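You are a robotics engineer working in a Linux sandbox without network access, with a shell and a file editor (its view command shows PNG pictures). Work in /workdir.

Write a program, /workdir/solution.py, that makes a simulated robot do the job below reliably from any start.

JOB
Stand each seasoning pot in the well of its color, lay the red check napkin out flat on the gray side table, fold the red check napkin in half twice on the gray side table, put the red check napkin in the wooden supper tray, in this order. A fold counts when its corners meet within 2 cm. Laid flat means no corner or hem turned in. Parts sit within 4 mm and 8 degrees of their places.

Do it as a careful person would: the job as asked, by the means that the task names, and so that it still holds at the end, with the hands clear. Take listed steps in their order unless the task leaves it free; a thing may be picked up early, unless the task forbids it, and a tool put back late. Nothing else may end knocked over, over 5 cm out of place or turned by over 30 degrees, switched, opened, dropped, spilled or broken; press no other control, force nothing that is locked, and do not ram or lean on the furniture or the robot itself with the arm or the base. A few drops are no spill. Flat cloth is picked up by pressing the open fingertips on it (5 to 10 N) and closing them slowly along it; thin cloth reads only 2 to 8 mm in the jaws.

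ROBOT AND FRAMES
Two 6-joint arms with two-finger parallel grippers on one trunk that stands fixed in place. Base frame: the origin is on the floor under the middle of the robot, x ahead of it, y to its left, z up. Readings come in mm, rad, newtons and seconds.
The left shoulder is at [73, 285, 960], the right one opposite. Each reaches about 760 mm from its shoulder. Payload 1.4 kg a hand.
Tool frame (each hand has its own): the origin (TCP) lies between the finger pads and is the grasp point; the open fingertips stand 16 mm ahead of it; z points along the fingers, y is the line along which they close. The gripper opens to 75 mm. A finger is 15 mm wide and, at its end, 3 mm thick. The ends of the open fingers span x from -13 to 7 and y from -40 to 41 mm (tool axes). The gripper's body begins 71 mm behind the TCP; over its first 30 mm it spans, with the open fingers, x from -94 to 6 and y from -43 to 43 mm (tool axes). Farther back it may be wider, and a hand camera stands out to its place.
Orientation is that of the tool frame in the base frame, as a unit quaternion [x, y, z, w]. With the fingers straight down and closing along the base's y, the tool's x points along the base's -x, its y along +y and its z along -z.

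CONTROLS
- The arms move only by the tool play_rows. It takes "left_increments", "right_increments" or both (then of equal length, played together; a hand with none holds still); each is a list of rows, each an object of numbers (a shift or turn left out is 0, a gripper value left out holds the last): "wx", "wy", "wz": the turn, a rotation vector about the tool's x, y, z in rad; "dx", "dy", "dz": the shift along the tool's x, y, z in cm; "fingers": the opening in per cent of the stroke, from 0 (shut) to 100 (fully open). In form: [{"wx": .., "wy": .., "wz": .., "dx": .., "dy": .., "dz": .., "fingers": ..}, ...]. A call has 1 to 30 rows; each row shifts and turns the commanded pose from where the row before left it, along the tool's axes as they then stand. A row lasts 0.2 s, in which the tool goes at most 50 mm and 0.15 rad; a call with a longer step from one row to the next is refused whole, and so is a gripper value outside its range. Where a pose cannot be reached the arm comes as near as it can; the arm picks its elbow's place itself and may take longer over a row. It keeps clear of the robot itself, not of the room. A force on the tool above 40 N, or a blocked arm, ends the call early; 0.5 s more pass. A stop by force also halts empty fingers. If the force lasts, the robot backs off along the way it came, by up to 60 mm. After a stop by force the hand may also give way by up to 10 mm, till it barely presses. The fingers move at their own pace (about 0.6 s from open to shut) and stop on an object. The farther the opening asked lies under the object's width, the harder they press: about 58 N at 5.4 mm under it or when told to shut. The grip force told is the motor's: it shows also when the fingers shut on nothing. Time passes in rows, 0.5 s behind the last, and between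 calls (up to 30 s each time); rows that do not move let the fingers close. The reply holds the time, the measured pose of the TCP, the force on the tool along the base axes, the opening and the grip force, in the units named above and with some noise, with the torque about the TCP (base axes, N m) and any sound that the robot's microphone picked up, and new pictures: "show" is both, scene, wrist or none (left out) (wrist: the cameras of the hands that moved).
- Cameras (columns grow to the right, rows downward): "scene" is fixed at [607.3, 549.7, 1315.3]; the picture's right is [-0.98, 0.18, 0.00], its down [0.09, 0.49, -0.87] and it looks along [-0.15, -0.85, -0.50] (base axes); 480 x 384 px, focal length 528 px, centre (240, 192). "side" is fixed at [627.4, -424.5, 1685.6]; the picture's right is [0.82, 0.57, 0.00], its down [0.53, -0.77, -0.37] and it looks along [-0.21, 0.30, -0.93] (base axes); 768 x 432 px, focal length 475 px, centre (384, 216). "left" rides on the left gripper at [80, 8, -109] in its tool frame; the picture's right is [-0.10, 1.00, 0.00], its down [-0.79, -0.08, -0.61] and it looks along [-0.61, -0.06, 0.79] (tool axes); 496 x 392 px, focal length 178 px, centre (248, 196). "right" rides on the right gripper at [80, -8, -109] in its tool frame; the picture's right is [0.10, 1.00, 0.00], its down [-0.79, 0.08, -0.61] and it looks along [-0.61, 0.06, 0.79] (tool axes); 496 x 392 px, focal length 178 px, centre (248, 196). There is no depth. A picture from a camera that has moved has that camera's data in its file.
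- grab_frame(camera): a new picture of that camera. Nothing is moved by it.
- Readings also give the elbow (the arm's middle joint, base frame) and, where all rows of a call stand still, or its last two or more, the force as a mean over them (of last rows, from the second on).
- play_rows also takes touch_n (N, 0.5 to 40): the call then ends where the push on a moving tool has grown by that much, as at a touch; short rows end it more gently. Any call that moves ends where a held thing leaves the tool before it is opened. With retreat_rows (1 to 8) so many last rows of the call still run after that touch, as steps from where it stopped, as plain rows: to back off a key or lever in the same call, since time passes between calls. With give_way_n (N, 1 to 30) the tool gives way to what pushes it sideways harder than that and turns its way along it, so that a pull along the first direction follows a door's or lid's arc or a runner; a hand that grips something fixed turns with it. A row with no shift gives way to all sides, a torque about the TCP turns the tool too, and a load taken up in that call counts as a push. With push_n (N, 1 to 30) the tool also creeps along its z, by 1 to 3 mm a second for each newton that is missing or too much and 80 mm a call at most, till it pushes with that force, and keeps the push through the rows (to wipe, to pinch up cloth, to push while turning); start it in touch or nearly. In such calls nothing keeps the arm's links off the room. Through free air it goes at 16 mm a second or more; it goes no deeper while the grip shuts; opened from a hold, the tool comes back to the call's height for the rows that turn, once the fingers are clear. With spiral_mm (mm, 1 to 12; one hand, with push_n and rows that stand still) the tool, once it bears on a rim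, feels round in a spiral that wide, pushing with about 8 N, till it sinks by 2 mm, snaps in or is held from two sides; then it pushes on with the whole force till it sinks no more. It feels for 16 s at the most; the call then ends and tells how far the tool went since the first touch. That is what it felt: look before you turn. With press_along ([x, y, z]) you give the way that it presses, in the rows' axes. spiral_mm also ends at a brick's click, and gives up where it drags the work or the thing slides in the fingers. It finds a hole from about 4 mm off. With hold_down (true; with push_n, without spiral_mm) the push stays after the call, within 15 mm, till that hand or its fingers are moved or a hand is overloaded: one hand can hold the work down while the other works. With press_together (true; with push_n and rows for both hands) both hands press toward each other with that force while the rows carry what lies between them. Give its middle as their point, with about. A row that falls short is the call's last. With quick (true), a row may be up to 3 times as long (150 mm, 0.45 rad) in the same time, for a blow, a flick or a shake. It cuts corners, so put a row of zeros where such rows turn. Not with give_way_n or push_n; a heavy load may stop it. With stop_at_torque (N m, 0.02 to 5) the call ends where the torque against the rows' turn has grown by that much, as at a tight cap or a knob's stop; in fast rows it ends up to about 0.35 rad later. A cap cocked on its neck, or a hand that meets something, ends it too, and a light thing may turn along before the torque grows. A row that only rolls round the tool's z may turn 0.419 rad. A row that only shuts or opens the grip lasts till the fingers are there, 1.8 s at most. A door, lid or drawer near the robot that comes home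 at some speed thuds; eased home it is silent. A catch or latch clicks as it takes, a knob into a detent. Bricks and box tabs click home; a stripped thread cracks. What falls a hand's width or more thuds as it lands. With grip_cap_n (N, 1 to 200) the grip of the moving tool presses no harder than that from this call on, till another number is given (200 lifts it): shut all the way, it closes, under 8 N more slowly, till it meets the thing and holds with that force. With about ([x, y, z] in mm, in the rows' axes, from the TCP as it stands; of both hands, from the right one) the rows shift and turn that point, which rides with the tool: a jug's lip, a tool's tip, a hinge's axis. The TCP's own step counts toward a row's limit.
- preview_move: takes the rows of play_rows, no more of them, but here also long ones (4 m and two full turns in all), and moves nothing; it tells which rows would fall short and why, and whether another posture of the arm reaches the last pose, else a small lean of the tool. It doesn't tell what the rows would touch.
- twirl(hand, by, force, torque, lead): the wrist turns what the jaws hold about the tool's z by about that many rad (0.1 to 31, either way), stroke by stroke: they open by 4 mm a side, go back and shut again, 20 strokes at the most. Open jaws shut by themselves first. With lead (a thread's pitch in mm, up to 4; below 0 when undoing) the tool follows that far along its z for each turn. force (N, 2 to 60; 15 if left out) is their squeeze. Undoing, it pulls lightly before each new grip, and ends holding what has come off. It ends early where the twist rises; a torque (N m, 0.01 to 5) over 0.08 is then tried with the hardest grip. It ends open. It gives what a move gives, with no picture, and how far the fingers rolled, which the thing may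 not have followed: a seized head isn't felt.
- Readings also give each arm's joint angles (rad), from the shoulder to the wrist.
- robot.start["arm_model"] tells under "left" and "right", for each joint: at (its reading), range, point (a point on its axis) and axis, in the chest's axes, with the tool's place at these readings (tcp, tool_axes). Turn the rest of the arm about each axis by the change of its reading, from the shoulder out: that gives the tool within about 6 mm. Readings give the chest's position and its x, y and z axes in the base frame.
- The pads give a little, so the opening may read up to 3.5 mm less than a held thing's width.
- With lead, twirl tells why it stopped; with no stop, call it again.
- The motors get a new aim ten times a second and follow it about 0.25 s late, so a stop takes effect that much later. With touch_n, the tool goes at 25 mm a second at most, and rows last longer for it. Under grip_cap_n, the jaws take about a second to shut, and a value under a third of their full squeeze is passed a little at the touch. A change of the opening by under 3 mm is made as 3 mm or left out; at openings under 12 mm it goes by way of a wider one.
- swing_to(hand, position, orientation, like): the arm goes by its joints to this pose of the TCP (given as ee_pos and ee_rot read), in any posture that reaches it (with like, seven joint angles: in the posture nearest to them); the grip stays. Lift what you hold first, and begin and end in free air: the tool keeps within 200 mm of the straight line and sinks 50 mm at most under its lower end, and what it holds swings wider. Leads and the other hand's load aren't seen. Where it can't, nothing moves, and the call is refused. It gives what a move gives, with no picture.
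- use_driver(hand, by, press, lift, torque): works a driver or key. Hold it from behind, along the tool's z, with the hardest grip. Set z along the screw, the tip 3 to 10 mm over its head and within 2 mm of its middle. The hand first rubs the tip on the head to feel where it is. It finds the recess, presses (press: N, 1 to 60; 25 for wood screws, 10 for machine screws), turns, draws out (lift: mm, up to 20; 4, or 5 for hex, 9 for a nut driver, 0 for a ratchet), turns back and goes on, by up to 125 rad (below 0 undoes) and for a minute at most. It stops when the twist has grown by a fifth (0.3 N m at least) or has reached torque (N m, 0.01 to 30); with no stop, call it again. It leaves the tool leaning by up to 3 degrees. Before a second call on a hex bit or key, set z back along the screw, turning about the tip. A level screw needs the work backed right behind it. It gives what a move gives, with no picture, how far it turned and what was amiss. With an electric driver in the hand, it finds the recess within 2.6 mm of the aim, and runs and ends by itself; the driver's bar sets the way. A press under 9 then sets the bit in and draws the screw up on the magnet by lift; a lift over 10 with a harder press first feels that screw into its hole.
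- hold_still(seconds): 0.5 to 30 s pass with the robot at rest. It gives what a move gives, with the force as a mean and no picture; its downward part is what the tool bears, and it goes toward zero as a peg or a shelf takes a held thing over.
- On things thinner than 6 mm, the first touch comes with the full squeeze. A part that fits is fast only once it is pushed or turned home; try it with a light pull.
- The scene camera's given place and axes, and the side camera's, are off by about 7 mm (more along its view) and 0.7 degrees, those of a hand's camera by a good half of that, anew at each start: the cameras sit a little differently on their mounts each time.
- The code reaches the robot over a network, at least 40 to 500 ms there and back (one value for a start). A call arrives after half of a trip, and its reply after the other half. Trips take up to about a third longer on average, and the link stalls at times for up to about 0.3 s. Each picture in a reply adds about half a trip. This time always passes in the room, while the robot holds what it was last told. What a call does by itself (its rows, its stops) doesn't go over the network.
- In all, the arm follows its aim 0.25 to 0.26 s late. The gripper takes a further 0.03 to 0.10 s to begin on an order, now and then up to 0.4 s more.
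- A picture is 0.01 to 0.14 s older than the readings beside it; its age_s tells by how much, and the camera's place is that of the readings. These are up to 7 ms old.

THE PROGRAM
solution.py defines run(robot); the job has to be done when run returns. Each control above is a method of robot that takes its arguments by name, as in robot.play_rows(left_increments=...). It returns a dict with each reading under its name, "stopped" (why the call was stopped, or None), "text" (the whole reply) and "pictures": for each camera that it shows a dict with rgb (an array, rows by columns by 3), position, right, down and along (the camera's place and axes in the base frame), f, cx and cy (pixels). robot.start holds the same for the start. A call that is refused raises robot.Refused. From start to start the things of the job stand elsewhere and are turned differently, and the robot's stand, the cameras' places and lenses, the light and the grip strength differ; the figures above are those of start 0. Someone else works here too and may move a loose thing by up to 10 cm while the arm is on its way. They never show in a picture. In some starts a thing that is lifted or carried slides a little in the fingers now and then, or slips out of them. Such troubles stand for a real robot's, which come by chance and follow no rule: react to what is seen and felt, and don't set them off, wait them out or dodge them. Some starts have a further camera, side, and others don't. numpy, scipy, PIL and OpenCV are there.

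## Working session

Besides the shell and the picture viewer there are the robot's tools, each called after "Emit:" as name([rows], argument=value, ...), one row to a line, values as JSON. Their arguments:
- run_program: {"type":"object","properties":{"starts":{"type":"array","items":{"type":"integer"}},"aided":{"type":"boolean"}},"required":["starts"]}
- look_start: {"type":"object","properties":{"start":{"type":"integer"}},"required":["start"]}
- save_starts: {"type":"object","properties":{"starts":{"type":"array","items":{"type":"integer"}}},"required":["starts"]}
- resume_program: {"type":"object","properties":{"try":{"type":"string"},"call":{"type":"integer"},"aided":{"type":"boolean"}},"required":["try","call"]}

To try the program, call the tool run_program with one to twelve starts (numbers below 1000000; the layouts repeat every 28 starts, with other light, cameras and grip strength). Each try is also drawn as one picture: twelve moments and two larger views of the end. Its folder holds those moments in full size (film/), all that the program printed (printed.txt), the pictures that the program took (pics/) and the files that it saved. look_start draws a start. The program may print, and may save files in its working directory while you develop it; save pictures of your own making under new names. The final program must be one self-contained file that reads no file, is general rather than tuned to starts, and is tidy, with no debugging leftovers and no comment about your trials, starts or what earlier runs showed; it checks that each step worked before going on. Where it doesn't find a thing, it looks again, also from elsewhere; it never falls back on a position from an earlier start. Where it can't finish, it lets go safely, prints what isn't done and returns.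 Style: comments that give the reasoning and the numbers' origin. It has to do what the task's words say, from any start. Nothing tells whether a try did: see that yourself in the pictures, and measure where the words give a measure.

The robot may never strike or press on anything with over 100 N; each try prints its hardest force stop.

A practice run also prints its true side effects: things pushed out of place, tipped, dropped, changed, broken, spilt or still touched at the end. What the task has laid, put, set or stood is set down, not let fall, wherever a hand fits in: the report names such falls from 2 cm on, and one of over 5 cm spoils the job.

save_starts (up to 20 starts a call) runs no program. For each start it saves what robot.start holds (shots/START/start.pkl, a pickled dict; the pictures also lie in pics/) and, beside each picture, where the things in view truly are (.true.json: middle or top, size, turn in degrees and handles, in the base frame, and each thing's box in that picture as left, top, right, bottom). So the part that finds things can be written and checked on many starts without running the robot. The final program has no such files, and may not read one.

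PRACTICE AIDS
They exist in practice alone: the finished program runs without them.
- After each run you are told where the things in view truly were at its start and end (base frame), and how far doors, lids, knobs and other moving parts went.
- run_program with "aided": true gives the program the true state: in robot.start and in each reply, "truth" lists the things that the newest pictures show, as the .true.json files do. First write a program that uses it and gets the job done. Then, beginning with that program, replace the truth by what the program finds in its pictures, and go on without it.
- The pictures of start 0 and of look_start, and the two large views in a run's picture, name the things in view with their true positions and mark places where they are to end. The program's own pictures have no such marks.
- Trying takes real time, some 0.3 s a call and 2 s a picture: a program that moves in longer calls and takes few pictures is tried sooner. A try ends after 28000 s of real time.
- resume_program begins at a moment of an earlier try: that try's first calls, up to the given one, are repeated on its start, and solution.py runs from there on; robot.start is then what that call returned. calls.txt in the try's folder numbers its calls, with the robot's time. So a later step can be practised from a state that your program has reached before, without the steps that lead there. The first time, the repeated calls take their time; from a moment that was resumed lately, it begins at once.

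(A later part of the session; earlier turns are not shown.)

Emit:
run_program(starts=[140,141,142,143,144,145,146,147,148,149,151,152], aided=true)

```text
start 140: the program ran to its end; ended at 170 s after 117 calls; force stops 0; side effects: none; picture: runs/136_start140/film.png
truly, at the start (base frame, mm): white seasoning pot middle [400.0, -352.0, 768.0], turned -81.0 degrees; black seasoning pot middle [431.0, -206.0, 768.0], turned -16.0 degrees; red seasoning pot middle [360.0, -457.0, 768.0], turned -40.0 degrees; green seasoning pot middle [460.0, -122.0, 768.0], turned 116.0 degrees; red check napkin middle [564.0, -43.0, 760.0], its own corners [[528.0, -45.0, 751.0], [586.0, -106.0, 741.0], [626.0, -69.0, 741.0], [582.0, 73.0, 742.0]], 19% lying open; gray side table top [535.0, 65.0, 740.0], turned -90.0 degrees; wooden supper tray top [607.0, -380.0, 745.0], turned -90.0 degrees; piston ring middle [470.0, 170.0, 744.0], turned -90.0 degrees; wooden supper tray middle [580.0, -380.0, 752.0], turned -90.0 degrees; hand wheel middle [397.0, 285.0, 747.0], turned -90.0 degrees; piston middle [475.0, 255.0, 757.0], turned -90.0 degrees; roll of ground lamb middle [560.0, 167.0, 777.0], turned -90.0 degrees; small ceramic coaster middle [560.0, 167.0, 743.0], turned 0.0 degrees; stuffer barrel middle [560.0, 249.0, 782.0], turned -90.0 degrees; stuffing nozzle middle [400.0, 382.0, 750.0], turned 0.0 degrees
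truly, at the end (base frame, mm): white seasoning pot middle [400.0, -352.0, 768.0], turned -81.0 degrees; black seasoning pot middle [437.0, -208.0, 768.0], turned -16.0 degrees; red seasoning pot middle [470.0, -407.0, 774.0], turned -40.0 degrees; green seasoning pot middle [377.0, -241.0, 768.0], turned -141.0 degrees; red check napkin middle [564.0, -43.0, 760.0], its own corners [[528.0, -45.0, 751.0], [586.0, -106.0, 741.0], [626.0, -69.0, 741.0], [582.0, 73.0, 742.0]], 19% lying open; gray side table top [535.0, 65.0, 740.0], turned -90.0 degrees; wooden supper tray top [607.0, -380.0, 745.0], turned -90.0 degrees; wooden supper tray middle [580.0, -380.0, 752.0], turned -90.0 degrees; hand wheel middle [397.0, 285.0, 747.0], turned -90.0 degrees; stuffing nozzle middle [400.0, 382.0, 750.0], turned 0.0 degrees; spindle holder middle [405.0, 490.0, 755.0], turned -90.0 degrees; piston middle [475.0, 255.0, 757.0], turned -90.0 degrees; piston ring middle [470.0, 170.0, 744.0], turned -90.0 degrees; stuffer base middle [523.0, 385.0, 820.0], turned -90.0 degrees; stuffer barrel middle [560.0, 249.0, 782.0], turned -90.0 degrees; roll of ground lamb middle [560.0, 167.0, 777.0], turned -90.0 degrees
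survey {'green': [462.0, -118.0], 'red': [364.0, -457.0], 'black': [435.0, -204.0], 'white': [404.0, -351.0]}
raise: toppled on purpose green 75.1
done green True False 75.1
survey {'green': [441.0, -121.0], 'red': [364.0, -457.0], 'black': [433.0, -205.0], 'white': [404.0, -351.0]}
   lying green [ 447.8 -126.4   59. ] 0.73 -0.54
   lying green [ 447.8 -125.4   59. ] 0.75 -1.04
raise green [ 447.8 -125.4  239. ] (array([ 441.6, -135.7,  759.5]), (59, 43), array([ 374.6, -237.5,  780.5]), (79, 47), np.True_)
raise result True 125.5 [([377.0, -241.0, 768.0], 0)]
survey {'green': [379.0, -239.0], 'red': [364.0, -457.0], 'black': [440.0, -206.0], 'white': [404.0, -352.0]}
done red True 170.3

start 141: the program ran to its end; ended at 150 s after 113 calls; force stops 0; side effects: none; picture: runs/136_start141/film.png
truly, at the start (base frame, mm): white seasoning pot middle [321.0, -299.0, 768.0], turned 87.0 degrees; black seasoning pot middle [359.0, -157.0, 768.0], turned 9.0 degrees; red seasoning pot middle [346.0, -380.0, 768.0], turned -90.0 degrees; green seasoning pot middle [331.0, -216.0, 768.0], turned -114.0 degrees; red check napkin middle [485.0, -67.0, 758.0], its own corners [[423.0, -73.0, 745.0], [472.0, -153.0, 741.0], [546.0, -97.0, 741.0], [483.0, 70.0, 741.0]], 24% lying open; gray side table top [485.0, 115.0, 740.0], turned -90.0 degrees; wooden supper tray top [557.0, -330.0, 745.0], turned -90.0 degrees; piston ring middle [420.0, 220.0, 744.0], turned -90.0 degrees; roll of ground lamb middle [510.0, 217.0, 777.0], turned -90.0 degrees; wooden supper tray middle [530.0, -330.0, 752.0], turned -90.0 degrees; small ceramic coaster middle [510.0, 217.0, 743.0], turned 0.0 degrees; piston middle [425.0, 305.0, 757.0], turned -90.0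 degrees; hand wheel middle [347.0, 335.0, 747.0], turned -90.0 degrees; stuffer barrel middle [510.0, 299.0, 782.0], turned -90.0 degrees
truly, at the end (base frame, mm): white seasoning pot middle [320.0, -301.0, 757.0], turned 90.0 degrees; black seasoning pot middle [418.0, -303.0, 774.0], turned 39.0 degrees; red seasoning pot middle [420.0, -356.0, 774.0], turned -90.0 degrees; green seasoning pot middle [331.0, -216.0, 768.0], turned -114.0 degrees; red check napkin middle [485.0, -67.0, 758.0], its own corners [[423.0, -73.0, 745.0], [472.0, -153.0, 741.0], [546.0, -97.0, 741.0], [483.0, 70.0, 741.0]], 24% lying open; gray side table top [485.0, 115.0, 740.0], turned -90.0 degrees; wooden supper tray top [557.0, -330.0, 745.0], turned -90.0 degrees; wooden supper tray middle [530.0, -330.0, 752.0], turned -90.0 degrees; hand wheel middle [347.0, 335.0, 747.0], turned -90.0 degrees; stuffing nozzle middle [350.0, 432.0, 750.0], turned 0.0 degrees; piston middle [425.0, 305.0, 757.0], turned -90.0 degrees; spindle middle [355.0, 540.0, 784.0], turned 0.0 degrees; piston ring middle [420.0, 220.0, 744.0], turned -90.0 degrees; spindle holder middle [355.0, 540.0, 755.0], turned -90.0 degrees; stuffer barrel middle [510.0, 299.0, 782.0], turned -90.0 degrees; stuffer base middle [473.0, 435.0, 820.0], turned -90.0 degrees
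survey {'green': [334.0, -215.0], 'red': [351.0, -381.0], 'black': [363.0, -156.0], 'white': [325.0, -299.0]}
done red True True 76.2
raise: toppled on purpose white 94.0
done white True False 94.0
survey {'green': [334.0, -216.0], 'black': [362.0, -156.0]}
   lying white [ 326.  -301.7    0. ] 0.79 -0.11
   lying white [ 325.5 -301.7    0. ] 0.89 -0.36
raise white [ 325.5 -301.7  180. ] None
raise result False 121.8 [([320.0, -301.0, 757.0], 90)]
done black True 149.6

start 142: the program ran to its end; ended at 163 s after 119 calls; force stops 0; side effects: none; picture: runs/136_start142/film.png
truly, at the start (base frame, mm): white seasoning pot middle [329.0, -428.0, 768.0], turned -112.0 degrees; black seasoning pot middle [310.0, -197.0, 768.0], turned -134.0 degrees; red seasoning pot middle [338.0, -493.0, 768.0], turned 104.0 degrees; green seasoning pot middle [311.0, -328.0, 768.0], turned 124.0 degrees; red check napkin middle [563.0, -46.0, 759.0], its own corners [[503.0, -40.0, 743.0], [545.0, -116.0, 741.0], [611.0, -105.0, 741.0], [561.0, 63.0, 741.0]], 21% lying open; gray side table top [485.0, 65.0, 740.0], turned -90.0 degrees; wooden supper tray top [557.0, -380.0, 745.0], turned -90.0 degrees; wooden supper tray middle [530.0, -380.0, 752.0], turned -90.0 degrees; piston ring middle [420.0, 170.0, 744.0], turned -90.0 degrees; roll of ground lamb middle [510.0, 167.0, 777.0], turned -90.0 degrees; small ceramic coaster middle [510.0, 167.0, 743.0], turned 0.0 degrees; piston middle [425.0, 255.0, 757.0], turned -90.0 degrees; hand wheel middle [347.0, 285.0, 747.0], turned -90.0 degrees; stuffer barrel middle [510.0, 249.0, 782.0], turned -90.0 degrees
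truly, at the end (base frame, mm): white seasoning pot middle [330.0, -428.0, 768.0], turned -113.0 degrees; black seasoning pot middle [420.0, -353.0, 774.0], turned -134.0 degrees; red seasoning pot middle [338.0, -493.0, 768.0], turned 104.0 degrees; green seasoning pot middle [325.0, -364.0, 768.0], turned 63.0 degrees; red check napkin middle [563.0, -46.0, 759.0], its own corners [[503.0, -40.0, 743.0], [545.0, -116.0, 741.0], [611.0, -105.0, 741.0], [561.0, 63.0, 741.0]], 21% lying open; gray side table top [485.0, 65.0, 740.0], turned -90.0 degrees; wooden supper tray top [557.0, -380.0, 745.0], turned -90.0 degrees; wooden supper tray middle [530.0, -380.0, 752.0], turned -90.0 degrees; stuffing nozzle middle [350.0, 382.0, 750.0], turned 0.0 degrees; spindle middle [355.0, 490.0, 784.0], turned 0.0 degrees; spindle holder middle [355.0, 490.0, 755.0], turned -90.0 degrees; piston ring middle [420.0, 170.0, 744.0], turned -90.0 degrees; stuffer base middle [473.0, 385.0, 820.0], turned -90.0 degrees; brass nut middle [333.0, 557.0, 747.0], turned 0.0 degrees; stuffer barrel middle [510.0, 249.0, 782.0], turned -90.0 degrees; post sleeve middle [390.0, 570.0, 752.0], turned -90.0 degrees
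survey {'green': [312.0, -328.0], 'red': [340.0, -496.0], 'black': [314.0, -202.0], 'white': [331.0, -431.0]}
raise: toppled on purpose green 68.3
done green True False 68.3
survey {'green': [306.0, -335.0], 'red': [340.0, -496.0], 'black': [314.0, -200.0], 'white': [332.0, -431.0]}
   lying green [ 307.3 -335.    62. ] 0.61 -0.37
   lying green [ 306.3 -334.5   60. ] 0.74 -0.97
raise green [ 306.3 -334.5  240. ] (array([ 300.3, -344.9,  763.6]), (-120, 35), array([ 320.2, -356.6,  780.5]), (-60, 55), np.True_)
raise result True 122.0 [([325.0, -364.0, 768.0], 0)]
survey {'green': [327.0, -367.0], 'red': [340.0, -496.0], 'black': [314.0, -199.0], 'white': [331.0, -431.0]}
done black True 162.6

start 143: the program ran to its end; ended at 198 s after 133 calls; force stops 0; side effects: none; picture: runs/136_start143/film.png
truly, at the start (base frame, mm): white seasoning pot middle [364.0, -115.0, 768.0], turned 25.0 degrees; black seasoning pot middle [348.0, -172.0, 768.0], turned -169.0 degrees; red seasoning pot middle [343.0, -420.0, 768.0], turned -83.0 degrees; green seasoning pot middle [334.0, -265.0, 768.0], turned 175.0 degrees; red check napkin middle [453.0, 10.0, 762.0], its own corners [[399.0, 4.0, 741.0], [447.0, -70.0, 741.0], [501.0, -39.0, 755.0], [434.0, 132.0, 741.0]], 19% lying open; gray side table top [485.0, 115.0, 740.0], turned -90.0 degrees; wooden supper tray top [557.0, -330.0, 745.0], turned -90.0 degrees; piston ring middle [420.0, 220.0, 744.0], turned -90.0 degrees; wooden supper tray middle [530.0, -330.0, 752.0], turned -90.0 degrees; roll of ground lamb middle [510.0, 217.0, 777.0], turned -90.0 degrees; small ceramic coaster middle [510.0, 217.0, 743.0], turned 0.0 degrees; piston middle [425.0, 305.0, 757.0], turned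 -90.0 degrees; hand wheel middle [347.0, 335.0, 747.0], turned -90.0 degrees; stuffer barrel middle [510.0, 299.0, 782.0], turned -90.0 degrees; stuffing nozzle middle [350.0, 432.0, 750.0], turned 0.0 degrees
truly, at the end (base frame, mm): white seasoning pot middle [323.0, -227.0, 768.0], turned 69.0 degrees; black seasoning pot middle [418.0, -303.0, 774.0], turned 159.0 degrees; red seasoning pot middle [343.0, -420.0, 768.0], turned -83.0 degrees; green seasoning pot middle [420.0, -411.0, 774.0], turned 175.0 degrees; red check napkin middle [453.0, 10.0, 762.0], its own corners [[399.0, 4.0, 741.0], [447.0, -70.0, 741.0], [501.0, -39.0, 755.0], [434.0, 132.0, 741.0]], 19% lying open; gray side table top [485.0, 115.0, 740.0], turned -90.0 degrees; wooden supper tray top [557.0, -330.0, 745.0], turned -90.0 degrees; wooden supper tray middle [530.0, -330.0, 752.0], turned -90.0 degrees; hand wheel middle [347.0, 335.0, 747.0], turned -90.0 degrees; stuffing nozzle middle [350.0, 432.0, 750.0], turned 0.0 degrees; piston middle [425.0, 305.0, 757.0], turned -90.0 degrees; spindle middle [355.0, 540.0, 784.0], turned 0.0 degrees; piston ring middle [420.0, 220.0, 744.0], turned -90.0 degrees; spindle holder middle [355.0, 540.0, 755.0], turned -90.0 degrees; stuffer barrel middle [510.0, 299.0, 782.0], turned -90.0 degrees; stuffer base middle [473.0, 435.0, 820.0], turned -90.0 degrees
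survey {'green': [335.0, -266.0], 'red': [344.0, -423.0], 'black': [350.0, -173.0], 'white': [365.0, -113.0]}
done green True True 77.7
raise: toppled on purpose white 97.5
done white True False 97.5
survey {'red': [344.0, -423.0], 'black': [350.0, -173.0]}
   lying white [ 361.6 -104.6  120. ] 0.8 0.09
   lying white [ 362.1 -105.1  120. ] 0.86 0.29
raise white [ 362.1 -105.1  120. ] (array([356.1, -94.7, 763.6]), (120, 35), array([ 319.3, -237.5,  780.5]), (60, 55), np.True_)
raise result True 150.7 [([323.0, -227.0, 768.0], 0)]
survey {'red': [345.0, -423.0], 'black': [350.0, -173.0], 'white': [324.0, -228.0]}
done black True 197.5

start 144: the program ran to its end; ended at 185 s after 131 calls; force stops 0; side effects: none; picture: runs/136_start144/film.png
truly, at the start (base frame, mm): white seasoning pot middle [375.0, -416.0, 768.0], turned -114.0 degrees; black seasoning pot middle [424.0, -107.0, 768.0], turned 159.0 degrees; red seasoning pot middle [358.0, -482.0, 768.0], turned -145.0 degrees; green seasoning pot middle [377.0, -335.0, 768.0], turned -61.0 degrees; red check napkin middle [566.0, -34.0, 759.0], its own corners [[525.0, -70.0, 744.0], [604.0, -113.0, 741.0], [628.0, -66.0, 745.0], [497.0, 96.0, 746.0]], 22% lying open; gray side table top [535.0, 65.0, 740.0], turned -90.0 degrees; wooden supper tray top [607.0, -380.0, 745.0], turned -90.0 degrees; piston ring middle [470.0, 170.0, 744.0], turned -90.0 degrees; wooden supper tray middle [580.0, -380.0, 752.0], turned -90.0 degrees; hand wheel middle [397.0, 285.0, 747.0], turned -90.0 degrees; roll of ground lamb middle [560.0, 167.0, 777.0], turned -90.0 degrees; piston middle [475.0, 255.0, 757.0], turned -90.0 degrees; small ceramic coaster middle [560.0, 167.0, 743.0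], turned 0.0 degrees; stuffer barrel middle [560.0, 249.0, 782.0], turned -90.0 degrees
truly, at the end (base frame, mm): white seasoning pot middle [375.0, -416.0, 768.0], turned -114.0 degrees; black seasoning pot middle [424.0, -107.0, 768.0], turned 159.0 degrees; red seasoning pot middle [358.0, -482.0, 768.0], turned -145.0 degrees; green seasoning pot middle [468.0, -461.0, 774.0], turned -178.0 degrees; red check napkin middle [566.0, -34.0, 759.0], its own corners [[525.0, -70.0, 744.0], [604.0, -113.0, 741.0], [628.0, -66.0, 745.0], [497.0, 96.0, 746.0]], 22% lying open; gray side table top [535.0, 65.0, 740.0], turned -90.0 degrees; wooden supper tray top [607.0, -380.0, 745.0], turned -90.0 degrees; wooden supper tray middle [580.0, -380.0, 752.0], turned -90.0 degrees; hand wheel middle [397.0, 285.0, 747.0], turned -90.0 degrees; stuffing nozzle middle [400.0, 382.0, 750.0], turned 0.0 degrees; spindle middle [405.0, 490.0, 784.0], turned 0.0 degrees; spindle holder middle [405.0, 490.0, 755.0], turned -90.0 degrees; piston middle [475.0, 255.0, 757.0], turned -90.0 degrees; brass nut middle [383.0, 557.0, 747.0], turned 0.0 degrees; piston ring middle [470.0, 170.0, 744.0], turned -90.0 degrees; stuffer base middle [523.0, 385.0, 820.0], turned -90.0 degrees
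survey {'green': [380.0, -336.0], 'red': [361.0, -484.0], 'black': [427.0, -105.0], 'white': [378.0, -418.0]}
done green False False 58.4
survey {'green': [372.0, -267.0], 'red': [360.0, -484.0], 'black': [427.0, -105.0], 'white': [378.0, -418.0]}
raise: toppled on purpose green 93.3
done green True False 93.3
survey {'green': [365.0, -263.0], 'red': [360.0, -484.0], 'black': [427.0, -106.0], 'white': [378.0, -418.0]}
   lying green [ 374.5 -264.3  105. ] 0.75 0.46
   lying green [ 373.  -264.8  107. ] 0.8 1.07
raise green [ 373.  -264.8  107. ] (array([ 369.5, -253.4,  763.6]), (107, 35), array([ 371.6, -249. ,  780.5]), (67, 55), np.True_)
raise result True 143.4 [([372.0, -237.0, 768.0], 0)]
survey {'green': [374.0, -237.0], 'red': [360.0, -483.0], 'black': [427.0, -105.0], 'white': [378.0, -418.0]}
done green True 184.7

start 145: the program ran to its end; ended at 179 s after 133 calls; force stops 0; side effects: none; picture: runs/136_start145/film.png
truly, at the start (base frame, mm): white seasoning pot middle [345.0, -388.0, 768.0], turned -59.0 degrees; black seasoning pot middle [333.0, -273.0, 768.0], turned 123.0 degrees; red seasoning pot middle [313.0, -474.0, 768.0], turned 106.0 degrees; green seasoning pot middle [343.0, -176.0, 768.0], turned 4.0 degrees; red check napkin middle [476.0, -38.0, 759.0], its own corners [[421.0, -47.0, 745.0], [481.0, -111.0, 741.0], [541.0, -50.0, 766.0], [486.0, 98.0, 741.0]], 23% lying open; gray side table top [485.0, 65.0, 740.0], turned -90.0 degrees; wooden supper tray top [557.0, -380.0, 745.0], turned -90.0 degrees; wooden supper tray middle [530.0, -380.0, 752.0], turned -90.0 degrees; piston ring middle [420.0, 170.0, 744.0], turned -90.0 degrees; roll of ground lamb middle [510.0, 167.0, 777.0], turned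 -90.0 degrees; hand wheel middle [347.0, 285.0, 747.0], turned -90.0 degrees; piston middle [425.0, 255.0, 757.0], turned -90.0 degrees; small ceramic coaster middle [510.0, 167.0, 743.0], turned 0.0 degrees; stuffer barrel middle [510.0, 249.0, 782.0], turned -90.0 degrees; stuffing nozzle middle [350.0, 382.0, 750.0], turned 0.0 degrees
truly, at the end (base frame, mm): white seasoning pot middle [345.0, -388.0, 768.0], turned -59.0 degrees; black seasoning pot middle [419.0, -352.0, 774.0], turned 157.0 degrees; red seasoning pot middle [313.0, -474.0, 768.0], turned 106.0 degrees; green seasoning pot middle [420.0, -460.0, 774.0], turned 3.0 degrees; red check napkin middle [476.0, -38.0, 759.0], its own corners [[421.0, -47.0, 745.0], [481.0, -111.0, 741.0], [541.0, -50.0, 766.0], [486.0, 98.0, 741.0]], 23% lying open; gray side table top [485.0, 65.0, 740.0], turned -90.0 degrees; wooden supper tray top [557.0, -380.0, 745.0], turned -90.0 degrees; wooden supper tray middle [530.0, -380.0, 752.0], turned -90.0 degrees; piston middle [425.0, 255.0, 757.0], turned -90.0 degrees; piston ring middle [420.0, 170.0, 744.0], turned -90.0 degrees; stuffer base middle [473.0, 385.0, 820.0], turned -90.0 degrees; stuffer barrel middle [510.0, 249.0, 782.0], turned -90.0 degrees; roll of ground lamb middle [510.0, 167.0, 777.0], turned -90.0 degrees; small ceramic coaster middle [510.0, 167.0, 743.0], turned 0.0 degrees; leaflet middle [629.0, 385.0, 887.0], turned -90.0 degrees
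survey {'green': [343.0, -174.0], 'red': [313.0, -473.0], 'black': [333.0, -271.0], 'white': [345.0, -386.0]}
done green True True 75.1
raise: toppled on purpose black 92.7
done black True False 92.7
survey {'red': [313.0, -473.0], 'white': [344.0, -388.0]}
   lying black [ 332.7 -269.9   45. ] 0.58 0.28
   lying black [ 333.2 -268.9   44. ] 0.63 0.21
raise black [ 333.2 -268.9   44. ] (array([ 341.8, -260.5,  763.6]), (44, 35), array([ 333.6, -245.3,  780.5]), (44, 55), np.True_)
raise result True 138.8 [([344.0, -239.0, 768.0], 0)]
survey {'red': [313.0, -473.0], 'black': [344.0, -237.0], 'white': [345.0, -386.0]}
done black True 179.2

start 146: the program ran to its end; ended at 158 s after 114 calls; force stops 0; side effects: none; picture: runs/136_start146/film.png
truly, at the start (base frame, mm): white seasoning pot middle [245.0, -316.0, 768.0], turned -4.0 degrees; black seasoning pot middle [294.0, -382.0, 768.0], turned 66.0 degrees; red seasoning pot middle [256.0, -237.0, 768.0], turned -7.0 degrees; green seasoning pot middle [297.0, -172.0, 768.0], turned -3.0 degrees; red check napkin middle [423.0, 13.0, 761.0], its own corners [[377.0, 27.0, 741.0], [411.0, -65.0, 741.0], [456.0, -42.0, 742.0], [459.0, 134.0, 741.0]], 21% lying open; gray side table top [435.0, 115.0, 740.0], turned -90.0 degrees; wooden supper tray top [507.0, -330.0, 745.0], turned -90.0 degrees; wooden supper tray middle [480.0, -330.0, 752.0], turned -90.0 degrees; piston ring middle [370.0, 220.0, 744.0], turned -90.0 degrees; roll of ground lamb middle [460.0, 217.0, 777.0], turned -90.0 degrees; small ceramic coaster middle [460.0, 217.0, 743.0], turned 0.0 degrees; piston middle [375.0, 305.0, 757.0], turned -90.0 degrees; stuffer barrel middle [460.0, 299.0, 782.0],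 turned -90.0 degrees; hand wheel middle [297.0, 335.0, 747.0], turned -90.0 degrees
truly, at the end (base frame, mm): white seasoning pot middle [245.0, -316.0, 768.0], turned -4.0 degrees; black seasoning pot middle [368.0, -303.0, 774.0], turned 66.0 degrees; red seasoning pot middle [256.0, -237.0, 768.0], turned -7.0 degrees; green seasoning pot middle [272.0, -152.0, 768.0], turned 91.0 degrees; red check napkin middle [423.0, 13.0, 761.0], its own corners [[377.0, 27.0, 741.0], [411.0, -65.0, 741.0], [456.0, -42.0, 742.0], [459.0, 134.0, 741.0]], 21% lying open; gray side table top [435.0, 115.0, 740.0], turned -90.0 degrees; wooden supper tray top [507.0, -330.0, 745.0], turned -90.0 degrees; wooden supper tray middle [480.0, -330.0, 752.0], turned -90.0 degrees; hand wheel middle [297.0, 335.0, 747.0], turned -90.0 degrees; piston middle [375.0, 305.0, 757.0], turned -90.0 degrees; piston ring middle [370.0, 220.0, 744.0], turned -90.0 degrees; stuffer barrel middle [460.0, 299.0, 782.0], turned -90.0 degrees; stuffer base middle [423.0, 435.0, 820.0], turned -90.0 degrees; roll of ground lamb middle [460.0, 217.0, 777.0], turned -90.0 degrees; small ceramic coaster middle [460.0, 217.0, 743.0], turned 0.0 degrees; leaflet middle [579.0, 435.0, 887.0], turned -90.0 degrees
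survey {'green': [300.0, -172.0], 'red': [258.0, -238.0], 'black': [296.0, -385.0], 'white': [247.0, -318.0]}
raise: toppled on purpose green 69.2
done green True False 69.2
survey {'green': [279.0, -170.0], 'red': [258.0, -238.0], 'black': [296.0, -385.0], 'white': [247.0, -318.0]}
   lying green [ 290.2 -162.1  122. ] 0.66 0.33
   lying green [ 290.7 -163.1  120. ] 0.74 0.7
raise green [ 290.7 -163.1  120. ] (array([ 284.7, -152.7,  763.6]), (120, 35), array([ 275.4, -159.4,  780.5]), (100, 55), np.True_)
raise result True 118.1 [([272.0, -152.0, 768.0], 0)]
survey {'green': [273.0, -151.0], 'red': [258.0, -238.0], 'black': [296.0, -385.0], 'white': [247.0, -319.0]}
done black True 158.2

start 147: the program ran to its end; ended at 194 s after 155 calls; force stops 0; side effects: none; picture: runs/136_start147/film.png
truly, at the start (base frame, mm): white seasoning pot middle [454.0, -269.0, 768.0], turned -70.0 degrees; black seasoning pot middle [349.0, -370.0, 768.0], turned -85.0 degrees; red seasoning pot middle [324.0, -436.0, 768.0], turned -49.0 degrees; green seasoning pot middle [292.0, -379.0, 768.0], turned 1.0 degrees; red check napkin middle [510.0, -151.0, 763.0], its own corners [[446.0, -130.0, 741.0], [469.0, -227.0, 741.0], [569.0, -169.0, 741.0], [537.0, -32.0, 741.0]], 22% lying open; gray side table top [485.0, 15.0, 740.0], turned -90.0 degrees; wooden supper tray top [557.0, -430.0, 745.0], turned -90.0 degrees; piston ring middle [420.0, 120.0, 744.0], turned -90.0 degrees; roll of ground lamb middle [510.0, 117.0, 777.0], turned -90.0 degrees; hand wheel middle [347.0, 235.0, 747.0], turned -90.0 degrees; piston middle [425.0, 205.0, 757.0], turned -90.0 degrees; small ceramic coaster middle [510.0, 117.0, 743.0], turned 0.0 degrees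; stuffer barrel middle [510.0, 199.0, 782.0], turned -90.0 degrees; wooden supper tray middle [530.0, -430.0, 752.0], turned -90.0 degrees; stuffing nozzle middle [350.0, 332.0, 750.0], turned 0.0 degrees
truly, at the end (base frame, mm): white seasoning pot middle [419.0, -349.0, 774.0], turned -70.0 degrees; black seasoning pot middle [349.0, -370.0, 768.0], turned -85.0 degrees; red seasoning pot middle [419.0, -457.0, 774.0], turned -116.0 degrees; green seasoning pot middle [292.0, -379.0, 768.0], turned 1.0 degrees; red check napkin middle [510.0, -151.0, 763.0], its own corners [[446.0, -130.0, 741.0], [469.0, -227.0, 741.0], [569.0, -169.0, 741.0], [537.0, -32.0, 741.0]], 22% lying open; gray side table top [485.0, 15.0, 740.0], turned -90.0 degrees; wooden supper tray top [557.0, -430.0, 745.0], turned -90.0 degrees; wooden supper tray middle [530.0, -430.0, 752.0], turned -90.0 degrees; stuffing nozzle middle [350.0, 332.0, 750.0], turned 0.0 degrees; hand wheel middle [347.0, 235.0, 747.0], turned -90.0 degrees; piston middle [425.0, 205.0, 757.0], turned -90.0 degrees; stuffer base middle [473.0, 335.0, 820.0], turned -90.0 degrees; piston ring middle [420.0, 120.0, 744.0], turned -90.0 degrees; stuffer barrel middle [510.0, 199.0, 782.0], turned -90.0 degrees; roll of ground lamb middle [510.0, 117.0, 777.0], turned -90.0 degrees; leaflet middle [629.0, 335.0, 887.0], turned -90.0 degrees
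survey {'green': [293.0, -381.0], 'red': [325.0, -438.0], 'black': [350.0, -372.0], 'white': [455.0, -268.0]}
done white True True 66.9
raise: toppled on purpose red 84.5
done red True False 84.5
survey {'green': [293.0, -382.0], 'red': [318.0, -451.0], 'black': [350.0, -372.0]}
   lying red [ 331.9 -454.8   77. ] 0.62 0.33
   lying red [ 332.9 -455.8   81. ] 0.69 0.71
raise red [ 332.9 -455.8   81. ] (array([ 334.8, -443.9,  759. ]), (-99, 0), array([ 343.9, -240.9,  759. ]), (-105, 0), np.False_)
   lying red [ 339.4 -250.9   75. ] 0.74 0.38
raise red [ 339.4 -250.9   75. ] (array([ 342.5, -239.3,  763.6]), (75, 35), array([ 335.4, -256.2,  780.5]), (35, 55), np.True_)
raise result True 156.6 [([342.0, -250.0, 768.0], 0)]
survey {'green': [293.0, -380.0], 'red': [344.0, -250.0], 'black': [350.0, -371.0]}
done red True 193.9

start 148: the program ran to its end; ended at 173 s after 117 calls; force stops 0; side effects: none; picture: runs/136_start148/film.png
truly, at the start (base frame, mm): white seasoning pot middle [368.0, -444.0, 768.0], turned 72.0 degrees; black seasoning pot middle [411.0, -136.0, 768.0], turned 63.0 degrees; red seasoning pot middle [388.0, -383.0, 768.0], turned -131.0 degrees; green seasoning pot middle [390.0, -257.0, 768.0], turned 27.0 degrees; red check napkin middle [611.0, -31.0, 765.0], its own corners [[561.0, -13.0, 741.0], [585.0, -108.0, 741.0], [646.0, -93.0, 741.0], [623.0, 86.0, 741.0]], 20% lying open; gray side table top [535.0, 65.0, 740.0], turned -90.0 degrees; wooden supper tray top [607.0, -380.0, 745.0], turned -90.0 degrees; piston ring middle [470.0, 170.0, 744.0], turned -90.0 degrees; wooden supper tray middle [580.0, -380.0, 752.0], turned -90.0 degrees; hand wheel middle [397.0, 285.0, 747.0], turned -90.0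 degrees; roll of ground lamb middle [560.0, 167.0, 777.0], turned -90.0 degrees; piston middle [475.0, 255.0, 757.0], turned -90.0 degrees; small ceramic coaster middle [560.0, 167.0, 743.0], turned 0.0 degrees; stuffer barrel middle [560.0, 249.0, 782.0], turned -90.0 degrees
truly, at the end (base frame, mm): white seasoning pot middle [368.0, -444.0, 768.0], turned 72.0 degrees; black seasoning pot middle [411.0, -136.0, 768.0], turned 63.0 degrees; red seasoning pot middle [388.0, -383.0, 768.0], turned -131.0 degrees; green seasoning pot middle [470.0, -460.0, 774.0], turned -95.0 degrees; red check napkin middle [611.0, -31.0, 765.0], its own corners [[561.0, -13.0, 741.0], [585.0, -108.0, 741.0], [646.0, -93.0, 741.0], [623.0, 86.0, 741.0]], 20% lying open; gray side table top [535.0, 65.0, 740.0], turned -90.0 degrees; wooden supper tray top [607.0, -380.0, 745.0], turned -90.0 degrees; wooden supper tray middle [580.0, -380.0, 752.0], turned -90.0 degrees; hand wheel middle [397.0, 285.0, 747.0], turned -90.0 degrees; stuffing nozzle middle [400.0, 382.0, 750.0], turned 0.0 degrees; piston middle [475.0, 255.0, 757.0], turned -90.0 degrees; piston ring middle [470.0, 170.0, 744.0], turned -90.0 degrees; stuffer base middle [523.0, 385.0, 820.0], turned -90.0 degrees; stuffer barrel middle [560.0, 249.0, 782.0], turned -90.0 degrees; roll of ground lamb middle [560.0, 167.0, 777.0], turned -90.0 degrees
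survey {'green': [392.0, -256.0], 'red': [390.0, -383.0], 'black': [412.0, -131.0], 'white': [370.0, -445.0]}
raise: toppled on purpose green 73.9
done green True False 73.9
survey {'green': [381.0, -265.0], 'red': [389.0, -383.0], 'black': [412.0, -131.0], 'white': [370.0, -445.0]}
   lying green [ 387.2 -247.8  117. ] 0.66 0.23
   lying green [ 387.2 -248.8  120. ] 0.75 0.65
raise green [ 387.2 -248.8  120. ] (array([ 381.2, -238.4,  763.6]), (120, 35), array([ 388.7, -248. ,  780.5]), (60, 55), np.True_)
raise result True 126.5 [([393.0, -237.0, 768.0], 0)]
survey {'green': [395.0, -236.0], 'red': [391.0, -385.0], 'black': [414.0, -133.0], 'white': [370.0, -445.0]}
done green True 172.9

start 149: the program ran to its end; ended at 190 s after 134 calls; force stops 0; side effects: none; picture: runs/136_start149/film.png
truly, at the start (base frame, mm): white seasoning pot middle [346.0, -505.0, 768.0], turned 146.0 degrees; black seasoning pot middle [380.0, -275.0, 768.0], turned -149.0 degrees; red seasoning pot middle [338.0, -586.0, 768.0], turned 33.0 degrees; green seasoning pot middle [322.0, -404.0, 768.0], turned 15.0 degrees; red check napkin middle [538.0, -178.0, 759.0], its own corners [[482.0, -189.0, 741.0], [546.0, -257.0, 742.0], [597.0, -215.0, 755.0], [525.0, -35.0, 741.0]], 24% lying open; gray side table top [485.0, -35.0, 740.0], turned -90.0 degrees; wooden supper tray top [557.0, -480.0, 745.0], turned -90.0 degrees; wooden supper tray middle [530.0, -480.0, 752.0], turned -90.0 degrees; piston ring middle [420.0, 70.0, 744.0], turned -90.0 degrees; roll of ground lamb middle [510.0, 67.0, 777.0], turned -90.0 degrees; hand wheel middle [347.0, 185.0, 747.0], turned -90.0 degrees; piston middle [425.0, 155.0, 757.0], turned -90.0 degrees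; small ceramic coaster middle [510.0, 67.0, 743.0], turned 0.0 degrees; stuffer barrel middle [510.0, 149.0, 782.0], turned -90.0 degrees; stuffing nozzle middle [350.0, 282.0, 750.0], turned 0.0 degrees
truly, at the end (base frame, mm): white seasoning pot middle [346.0, -505.0, 768.0], turned 146.0 degrees; black seasoning pot middle [420.0, -452.0, 774.0], turned 86.0 degrees; red seasoning pot middle [338.0, -586.0, 768.0], turned 33.0 degrees; green seasoning pot middle [419.0, -560.0, 774.0], turned 14.0 degrees; red check napkin middle [538.0, -178.0, 759.0], its own corners [[482.0, -189.0, 741.0], [546.0, -257.0, 742.0], [597.0, -215.0, 755.0], [525.0, -35.0, 741.0]], 24% lying open; gray side table top [485.0, -35.0, 740.0], turned -90.0 degrees; wooden supper tray top [557.0, -480.0, 745.0], turned -90.0 degrees; wooden supper tray middle [530.0, -480.0, 752.0], turned -90.0 degrees; spindle middle [355.0, 390.0, 784.0], turned 0.0 degrees; stuffing nozzle middle [350.0, 282.0, 750.0], turned 0.0 degrees; spindle holder middle [355.0, 390.0, 755.0], turned -90.0 degrees; hand wheel middle [347.0, 185.0, 747.0], turned -90.0 degrees; stuffer base middle [473.0, 285.0, 820.0], turned -90.0 degrees; piston middle [425.0, 155.0, 757.0], turned -90.0 degrees; crossbar middle [443.0, 460.0, 746.0], turned -90.0 degrees; stuffer barrel middle [510.0, 149.0, 782.0], turned -90.0 degrees
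survey {'green': [323.0, -404.0], 'red': [341.0, -589.0], 'black': [380.0, -273.0], 'white': [347.0, -505.0]}
done green True True 78.0
raise: toppled on purpose black 96.6
done black True False 96.6
survey {'red': [340.0, -589.0], 'black': [359.0, -284.0], 'white': [347.0, -507.0]}
   lying black [ 378.  -272.1  120. ] 0.69 0.78
   lying black [ 378.  -272.1  118. ] 0.73 1.59
raise black [ 378.  -272.1  118. ] (array([ 372.4, -261.5,  763.6]), (118, 35), array([ 337. , -306.8,  780.5]), (58, 55), np.True_)
raise result True 148.0 [([345.0, -294.0, 768.0], 0)]
survey {'red': [342.0, -589.0], 'black': [347.0, -294.0], 'white': [348.0, -505.0]}
done black True 189.7

start 151: the program ran to its end; ended at 200 s after 154 calls; force stops 1, the hardest at 43 N; side effects: none; picture: runs/136_start151/film.png
truly, at the start (base frame, mm): white seasoning pot middle [345.0, -416.0, 768.0], turned 70.0 degrees; black seasoning pot middle [341.0, -324.0, 768.0], turned -121.0 degrees; red seasoning pot middle [311.0, -495.0, 768.0], turned 68.0 degrees; green seasoning pot middle [407.0, -169.0, 768.0], turned 29.0 degrees; red check napkin middle [509.0, -111.0, 755.0], its own corners [[462.0, -123.0, 755.0], [521.0, -186.0, 742.0], [574.0, -138.0, 745.0], [516.0, 27.0, 742.0]], 23% lying open; gray side table top [485.0, 65.0, 740.0], turned -90.0 degrees; wooden supper tray top [557.0, -380.0, 745.0], turned -90.0 degrees; piston ring middle [420.0, 170.0, 744.0], turned -90.0 degrees; roll of ground lamb middle [510.0, 167.0, 777.0], turned -90.0 degrees; wooden supper tray middle [530.0, -380.0, 752.0], turned -90.0 degrees; small ceramic coaster middle [510.0, 167.0, 743.0], turned 0.0 degrees; piston middle [425.0, 255.0, 757.0], turned -90.0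 degrees; hand wheel middle [347.0, 285.0, 747.0], turned -90.0 degrees; stuffer barrel middle [510.0, 249.0, 782.0], turned -90.0 degrees
truly, at the end (base frame, mm): white seasoning pot middle [420.0, -300.0, 774.0], turned 54.0 degrees; black seasoning pot middle [330.0, -318.0, 757.0], turned -29.0 degrees; red seasoning pot middle [311.0, -495.0, 768.0], turned 68.0 degrees; green seasoning pot middle [418.0, -460.0, 774.0], turned 28.0 degrees; red check napkin middle [509.0, -111.0, 755.0], its own corners [[462.0, -123.0, 755.0], [521.0, -186.0, 742.0], [574.0, -138.0, 745.0], [516.0, 27.0, 742.0]], 23% lying open; gray side table top [485.0, 65.0, 740.0], turned -90.0 degrees; wooden supper tray top [557.0, -380.0, 745.0], turned -90.0 degrees; wooden supper tray middle [530.0, -380.0, 752.0], turned -90.0 degrees; hand wheel middle [347.0, 285.0, 747.0], turned -90.0 degrees; stuffing nozzle middle [350.0, 382.0, 750.0], turned 0.0 degrees; spindle middle [355.0, 490.0, 784.0], turned 0.0 degrees; spindle holder middle [355.0, 490.0, 755.0], turned -90.0 degrees; piston middle [425.0, 255.0, 757.0], turned -90.0 degrees; piston ring middle [420.0, 170.0, 744.0], turned -90.0 degrees; stuffer base middle [473.0, 385.0, 820.0], turned -90.0 degrees; brass nut middle [333.0, 557.0, 747.0], turned 0.0 degrees
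survey {'green': [410.0, -167.0], 'red': [316.0, -497.0], 'black': [345.0, -325.0], 'white': [350.0, -419.0]}
done green True True 72.2
raise: toppled on purpose black 88.4
done black True False 88.4
survey {'red': [316.0, -497.0], 'white': [349.0, -419.0]}
   lying black [ 338.7 -330.9   59. ] 0.52 -0.76
   lying black [ 337.7 -332.4   60. ] 0.6 -2.13
raise black [ 337.7 -332.4  240. ] (array([ 331.7, -342.7,  763.6]), (-120, 35), array([ 323.2, -315.7,  780.5]), (-80, 55), np.True_)
   STOP ['right'] stopped in row 4 (right hand): the force on the tool passed its limit at 43 N (the reading 124.6
   lying black [ 336.2 -333.4   60. ] 0.63 -1.34
raise black [ 336.2 -333.4  240. ] (array([ 330.2, -343.7,  763.6]), (-120, 35), array([ 323.2, -315.7,  780.5]), (-80, 55), np.True_)
   STOP ['right'] stopped in row 5 (right hand): the held thing left the tool; the commanded pose is now the 152.4
survey {'red': [316.0, -497.0], 'white': [373.0, -410.0]}
done white True 199.7

start 152: the program ran to its end; ended at 149 s after 115 calls; force stops 0; side effects: none; picture: runs/136_start152/film.png
truly, at the start (base frame, mm): white seasoning pot middle [349.0, -391.0, 768.0], turned -94.0 degrees; black seasoning pot middle [328.0, -209.0, 768.0], turned -130.0 degrees; red seasoning pot middle [304.0, -453.0, 768.0], turned -83.0 degrees; green seasoning pot middle [472.0, -209.0, 768.0], turned 67.0 degrees; red check napkin middle [472.0, -63.0, 762.0], its own corners [[417.0, -82.0, 745.0], [471.0, -143.0, 741.0], [514.0, -113.0, 741.0], [456.0, 76.0, 753.0]], 21% lying open; gray side table top [485.0, 65.0, 740.0], turned -90.0 degrees; wooden supper tray top [557.0, -380.0, 745.0], turned -90.0 degrees; piston ring middle [420.0, 170.0, 744.0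], turned -90.0 degrees; roll of ground lamb middle [510.0, 167.0, 777.0], turned -90.0 degrees; hand wheel middle [347.0, 285.0, 747.0], turned -90.0 degrees; piston middle [425.0, 255.0, 757.0], turned -90.0 degrees; small ceramic coaster middle [510.0, 167.0, 743.0], turned 0.0 degrees; stuffer barrel middle [510.0, 249.0, 782.0], turned -90.0 degrees; wooden supper tray middle [530.0, -380.0, 752.0], turned -90.0 degrees; stuffing nozzle middle [350.0, 382.0, 750.0], turned 0.0 degrees
truly, at the end (base frame, mm): white seasoning pot middle [419.0, -298.0, 774.0], turned -94.0 degrees; black seasoning pot middle [328.0, -209.0, 768.0], turned -130.0 degrees; red seasoning pot middle [304.0, -453.0, 768.0], turned -83.0 degrees; green seasoning pot middle [343.0, -274.0, 768.0], turned 114.0 degrees; red check napkin middle [472.0, -71.0, 754.0], its own corners [[413.0, -103.0, 741.0], [477.0, -155.0, 741.0], [521.0, -118.0, 741.0], [484.0, 66.0, 741.0]], 22% lying open; gray side table top [485.0, 65.0, 740.0], turned -90.0 degrees; wooden supper tray top [557.0, -380.0, 745.0], turned -90.0 degrees; wooden supper tray middle [530.0, -380.0, 752.0], turned -90.0 degrees; hand wheel middle [347.0, 285.0, 747.0], turned -90.0 degrees; stuffing nozzle middle [350.0, 382.0, 750.0], turned 0.0 degrees; spindle holder middle [355.0, 490.0, 755.0], turned -90.0 degrees; piston middle [425.0, 255.0, 757.0], turned -90.0 degrees; stuffer base middle [473.0, 385.0, 820.0], turned -90.0 degrees; piston ring middle [420.0, 170.0, 744.0], turned -90.0 degrees; stuffer barrel middle [510.0, 249.0, 782.0], turned -90.0 degrees; roll of ground lamb middle [510.0, 167.0, 777.0], turned -90.0 degrees
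survey {'green': [474.0, -203.0], 'red': [304.0, -450.0], 'black': [329.0, -203.0], 'white': [349.0, -387.0]}
raise: toppled on purpose green 65.8
done green True False 65.8
survey {'green': [450.0, -201.0], 'red': [304.0, -450.0], 'black': [328.0, -204.0], 'white': [349.0, -387.0]}
   lying green [ 468.  -195.4   93. ] 0.58 0.34
   lying green [ 467.  -194.9   93. ] 0.7 0.82
raise green [ 467.  -194.9   93. ] (array([ 466.4, -182.9,  763.6]), (93, 35), array([ 335.2, -282.4,  780.5]), (53, 55), np.True_)
raise result True 111.3 [([343.0, -274.0, 768.0], 0)]
survey {'green': [343.0, -270.0], 'red': [304.0, -451.0], 'black': [328.0, -205.0], 'white': [349.0, -390.0]}
done white True 148.5
```

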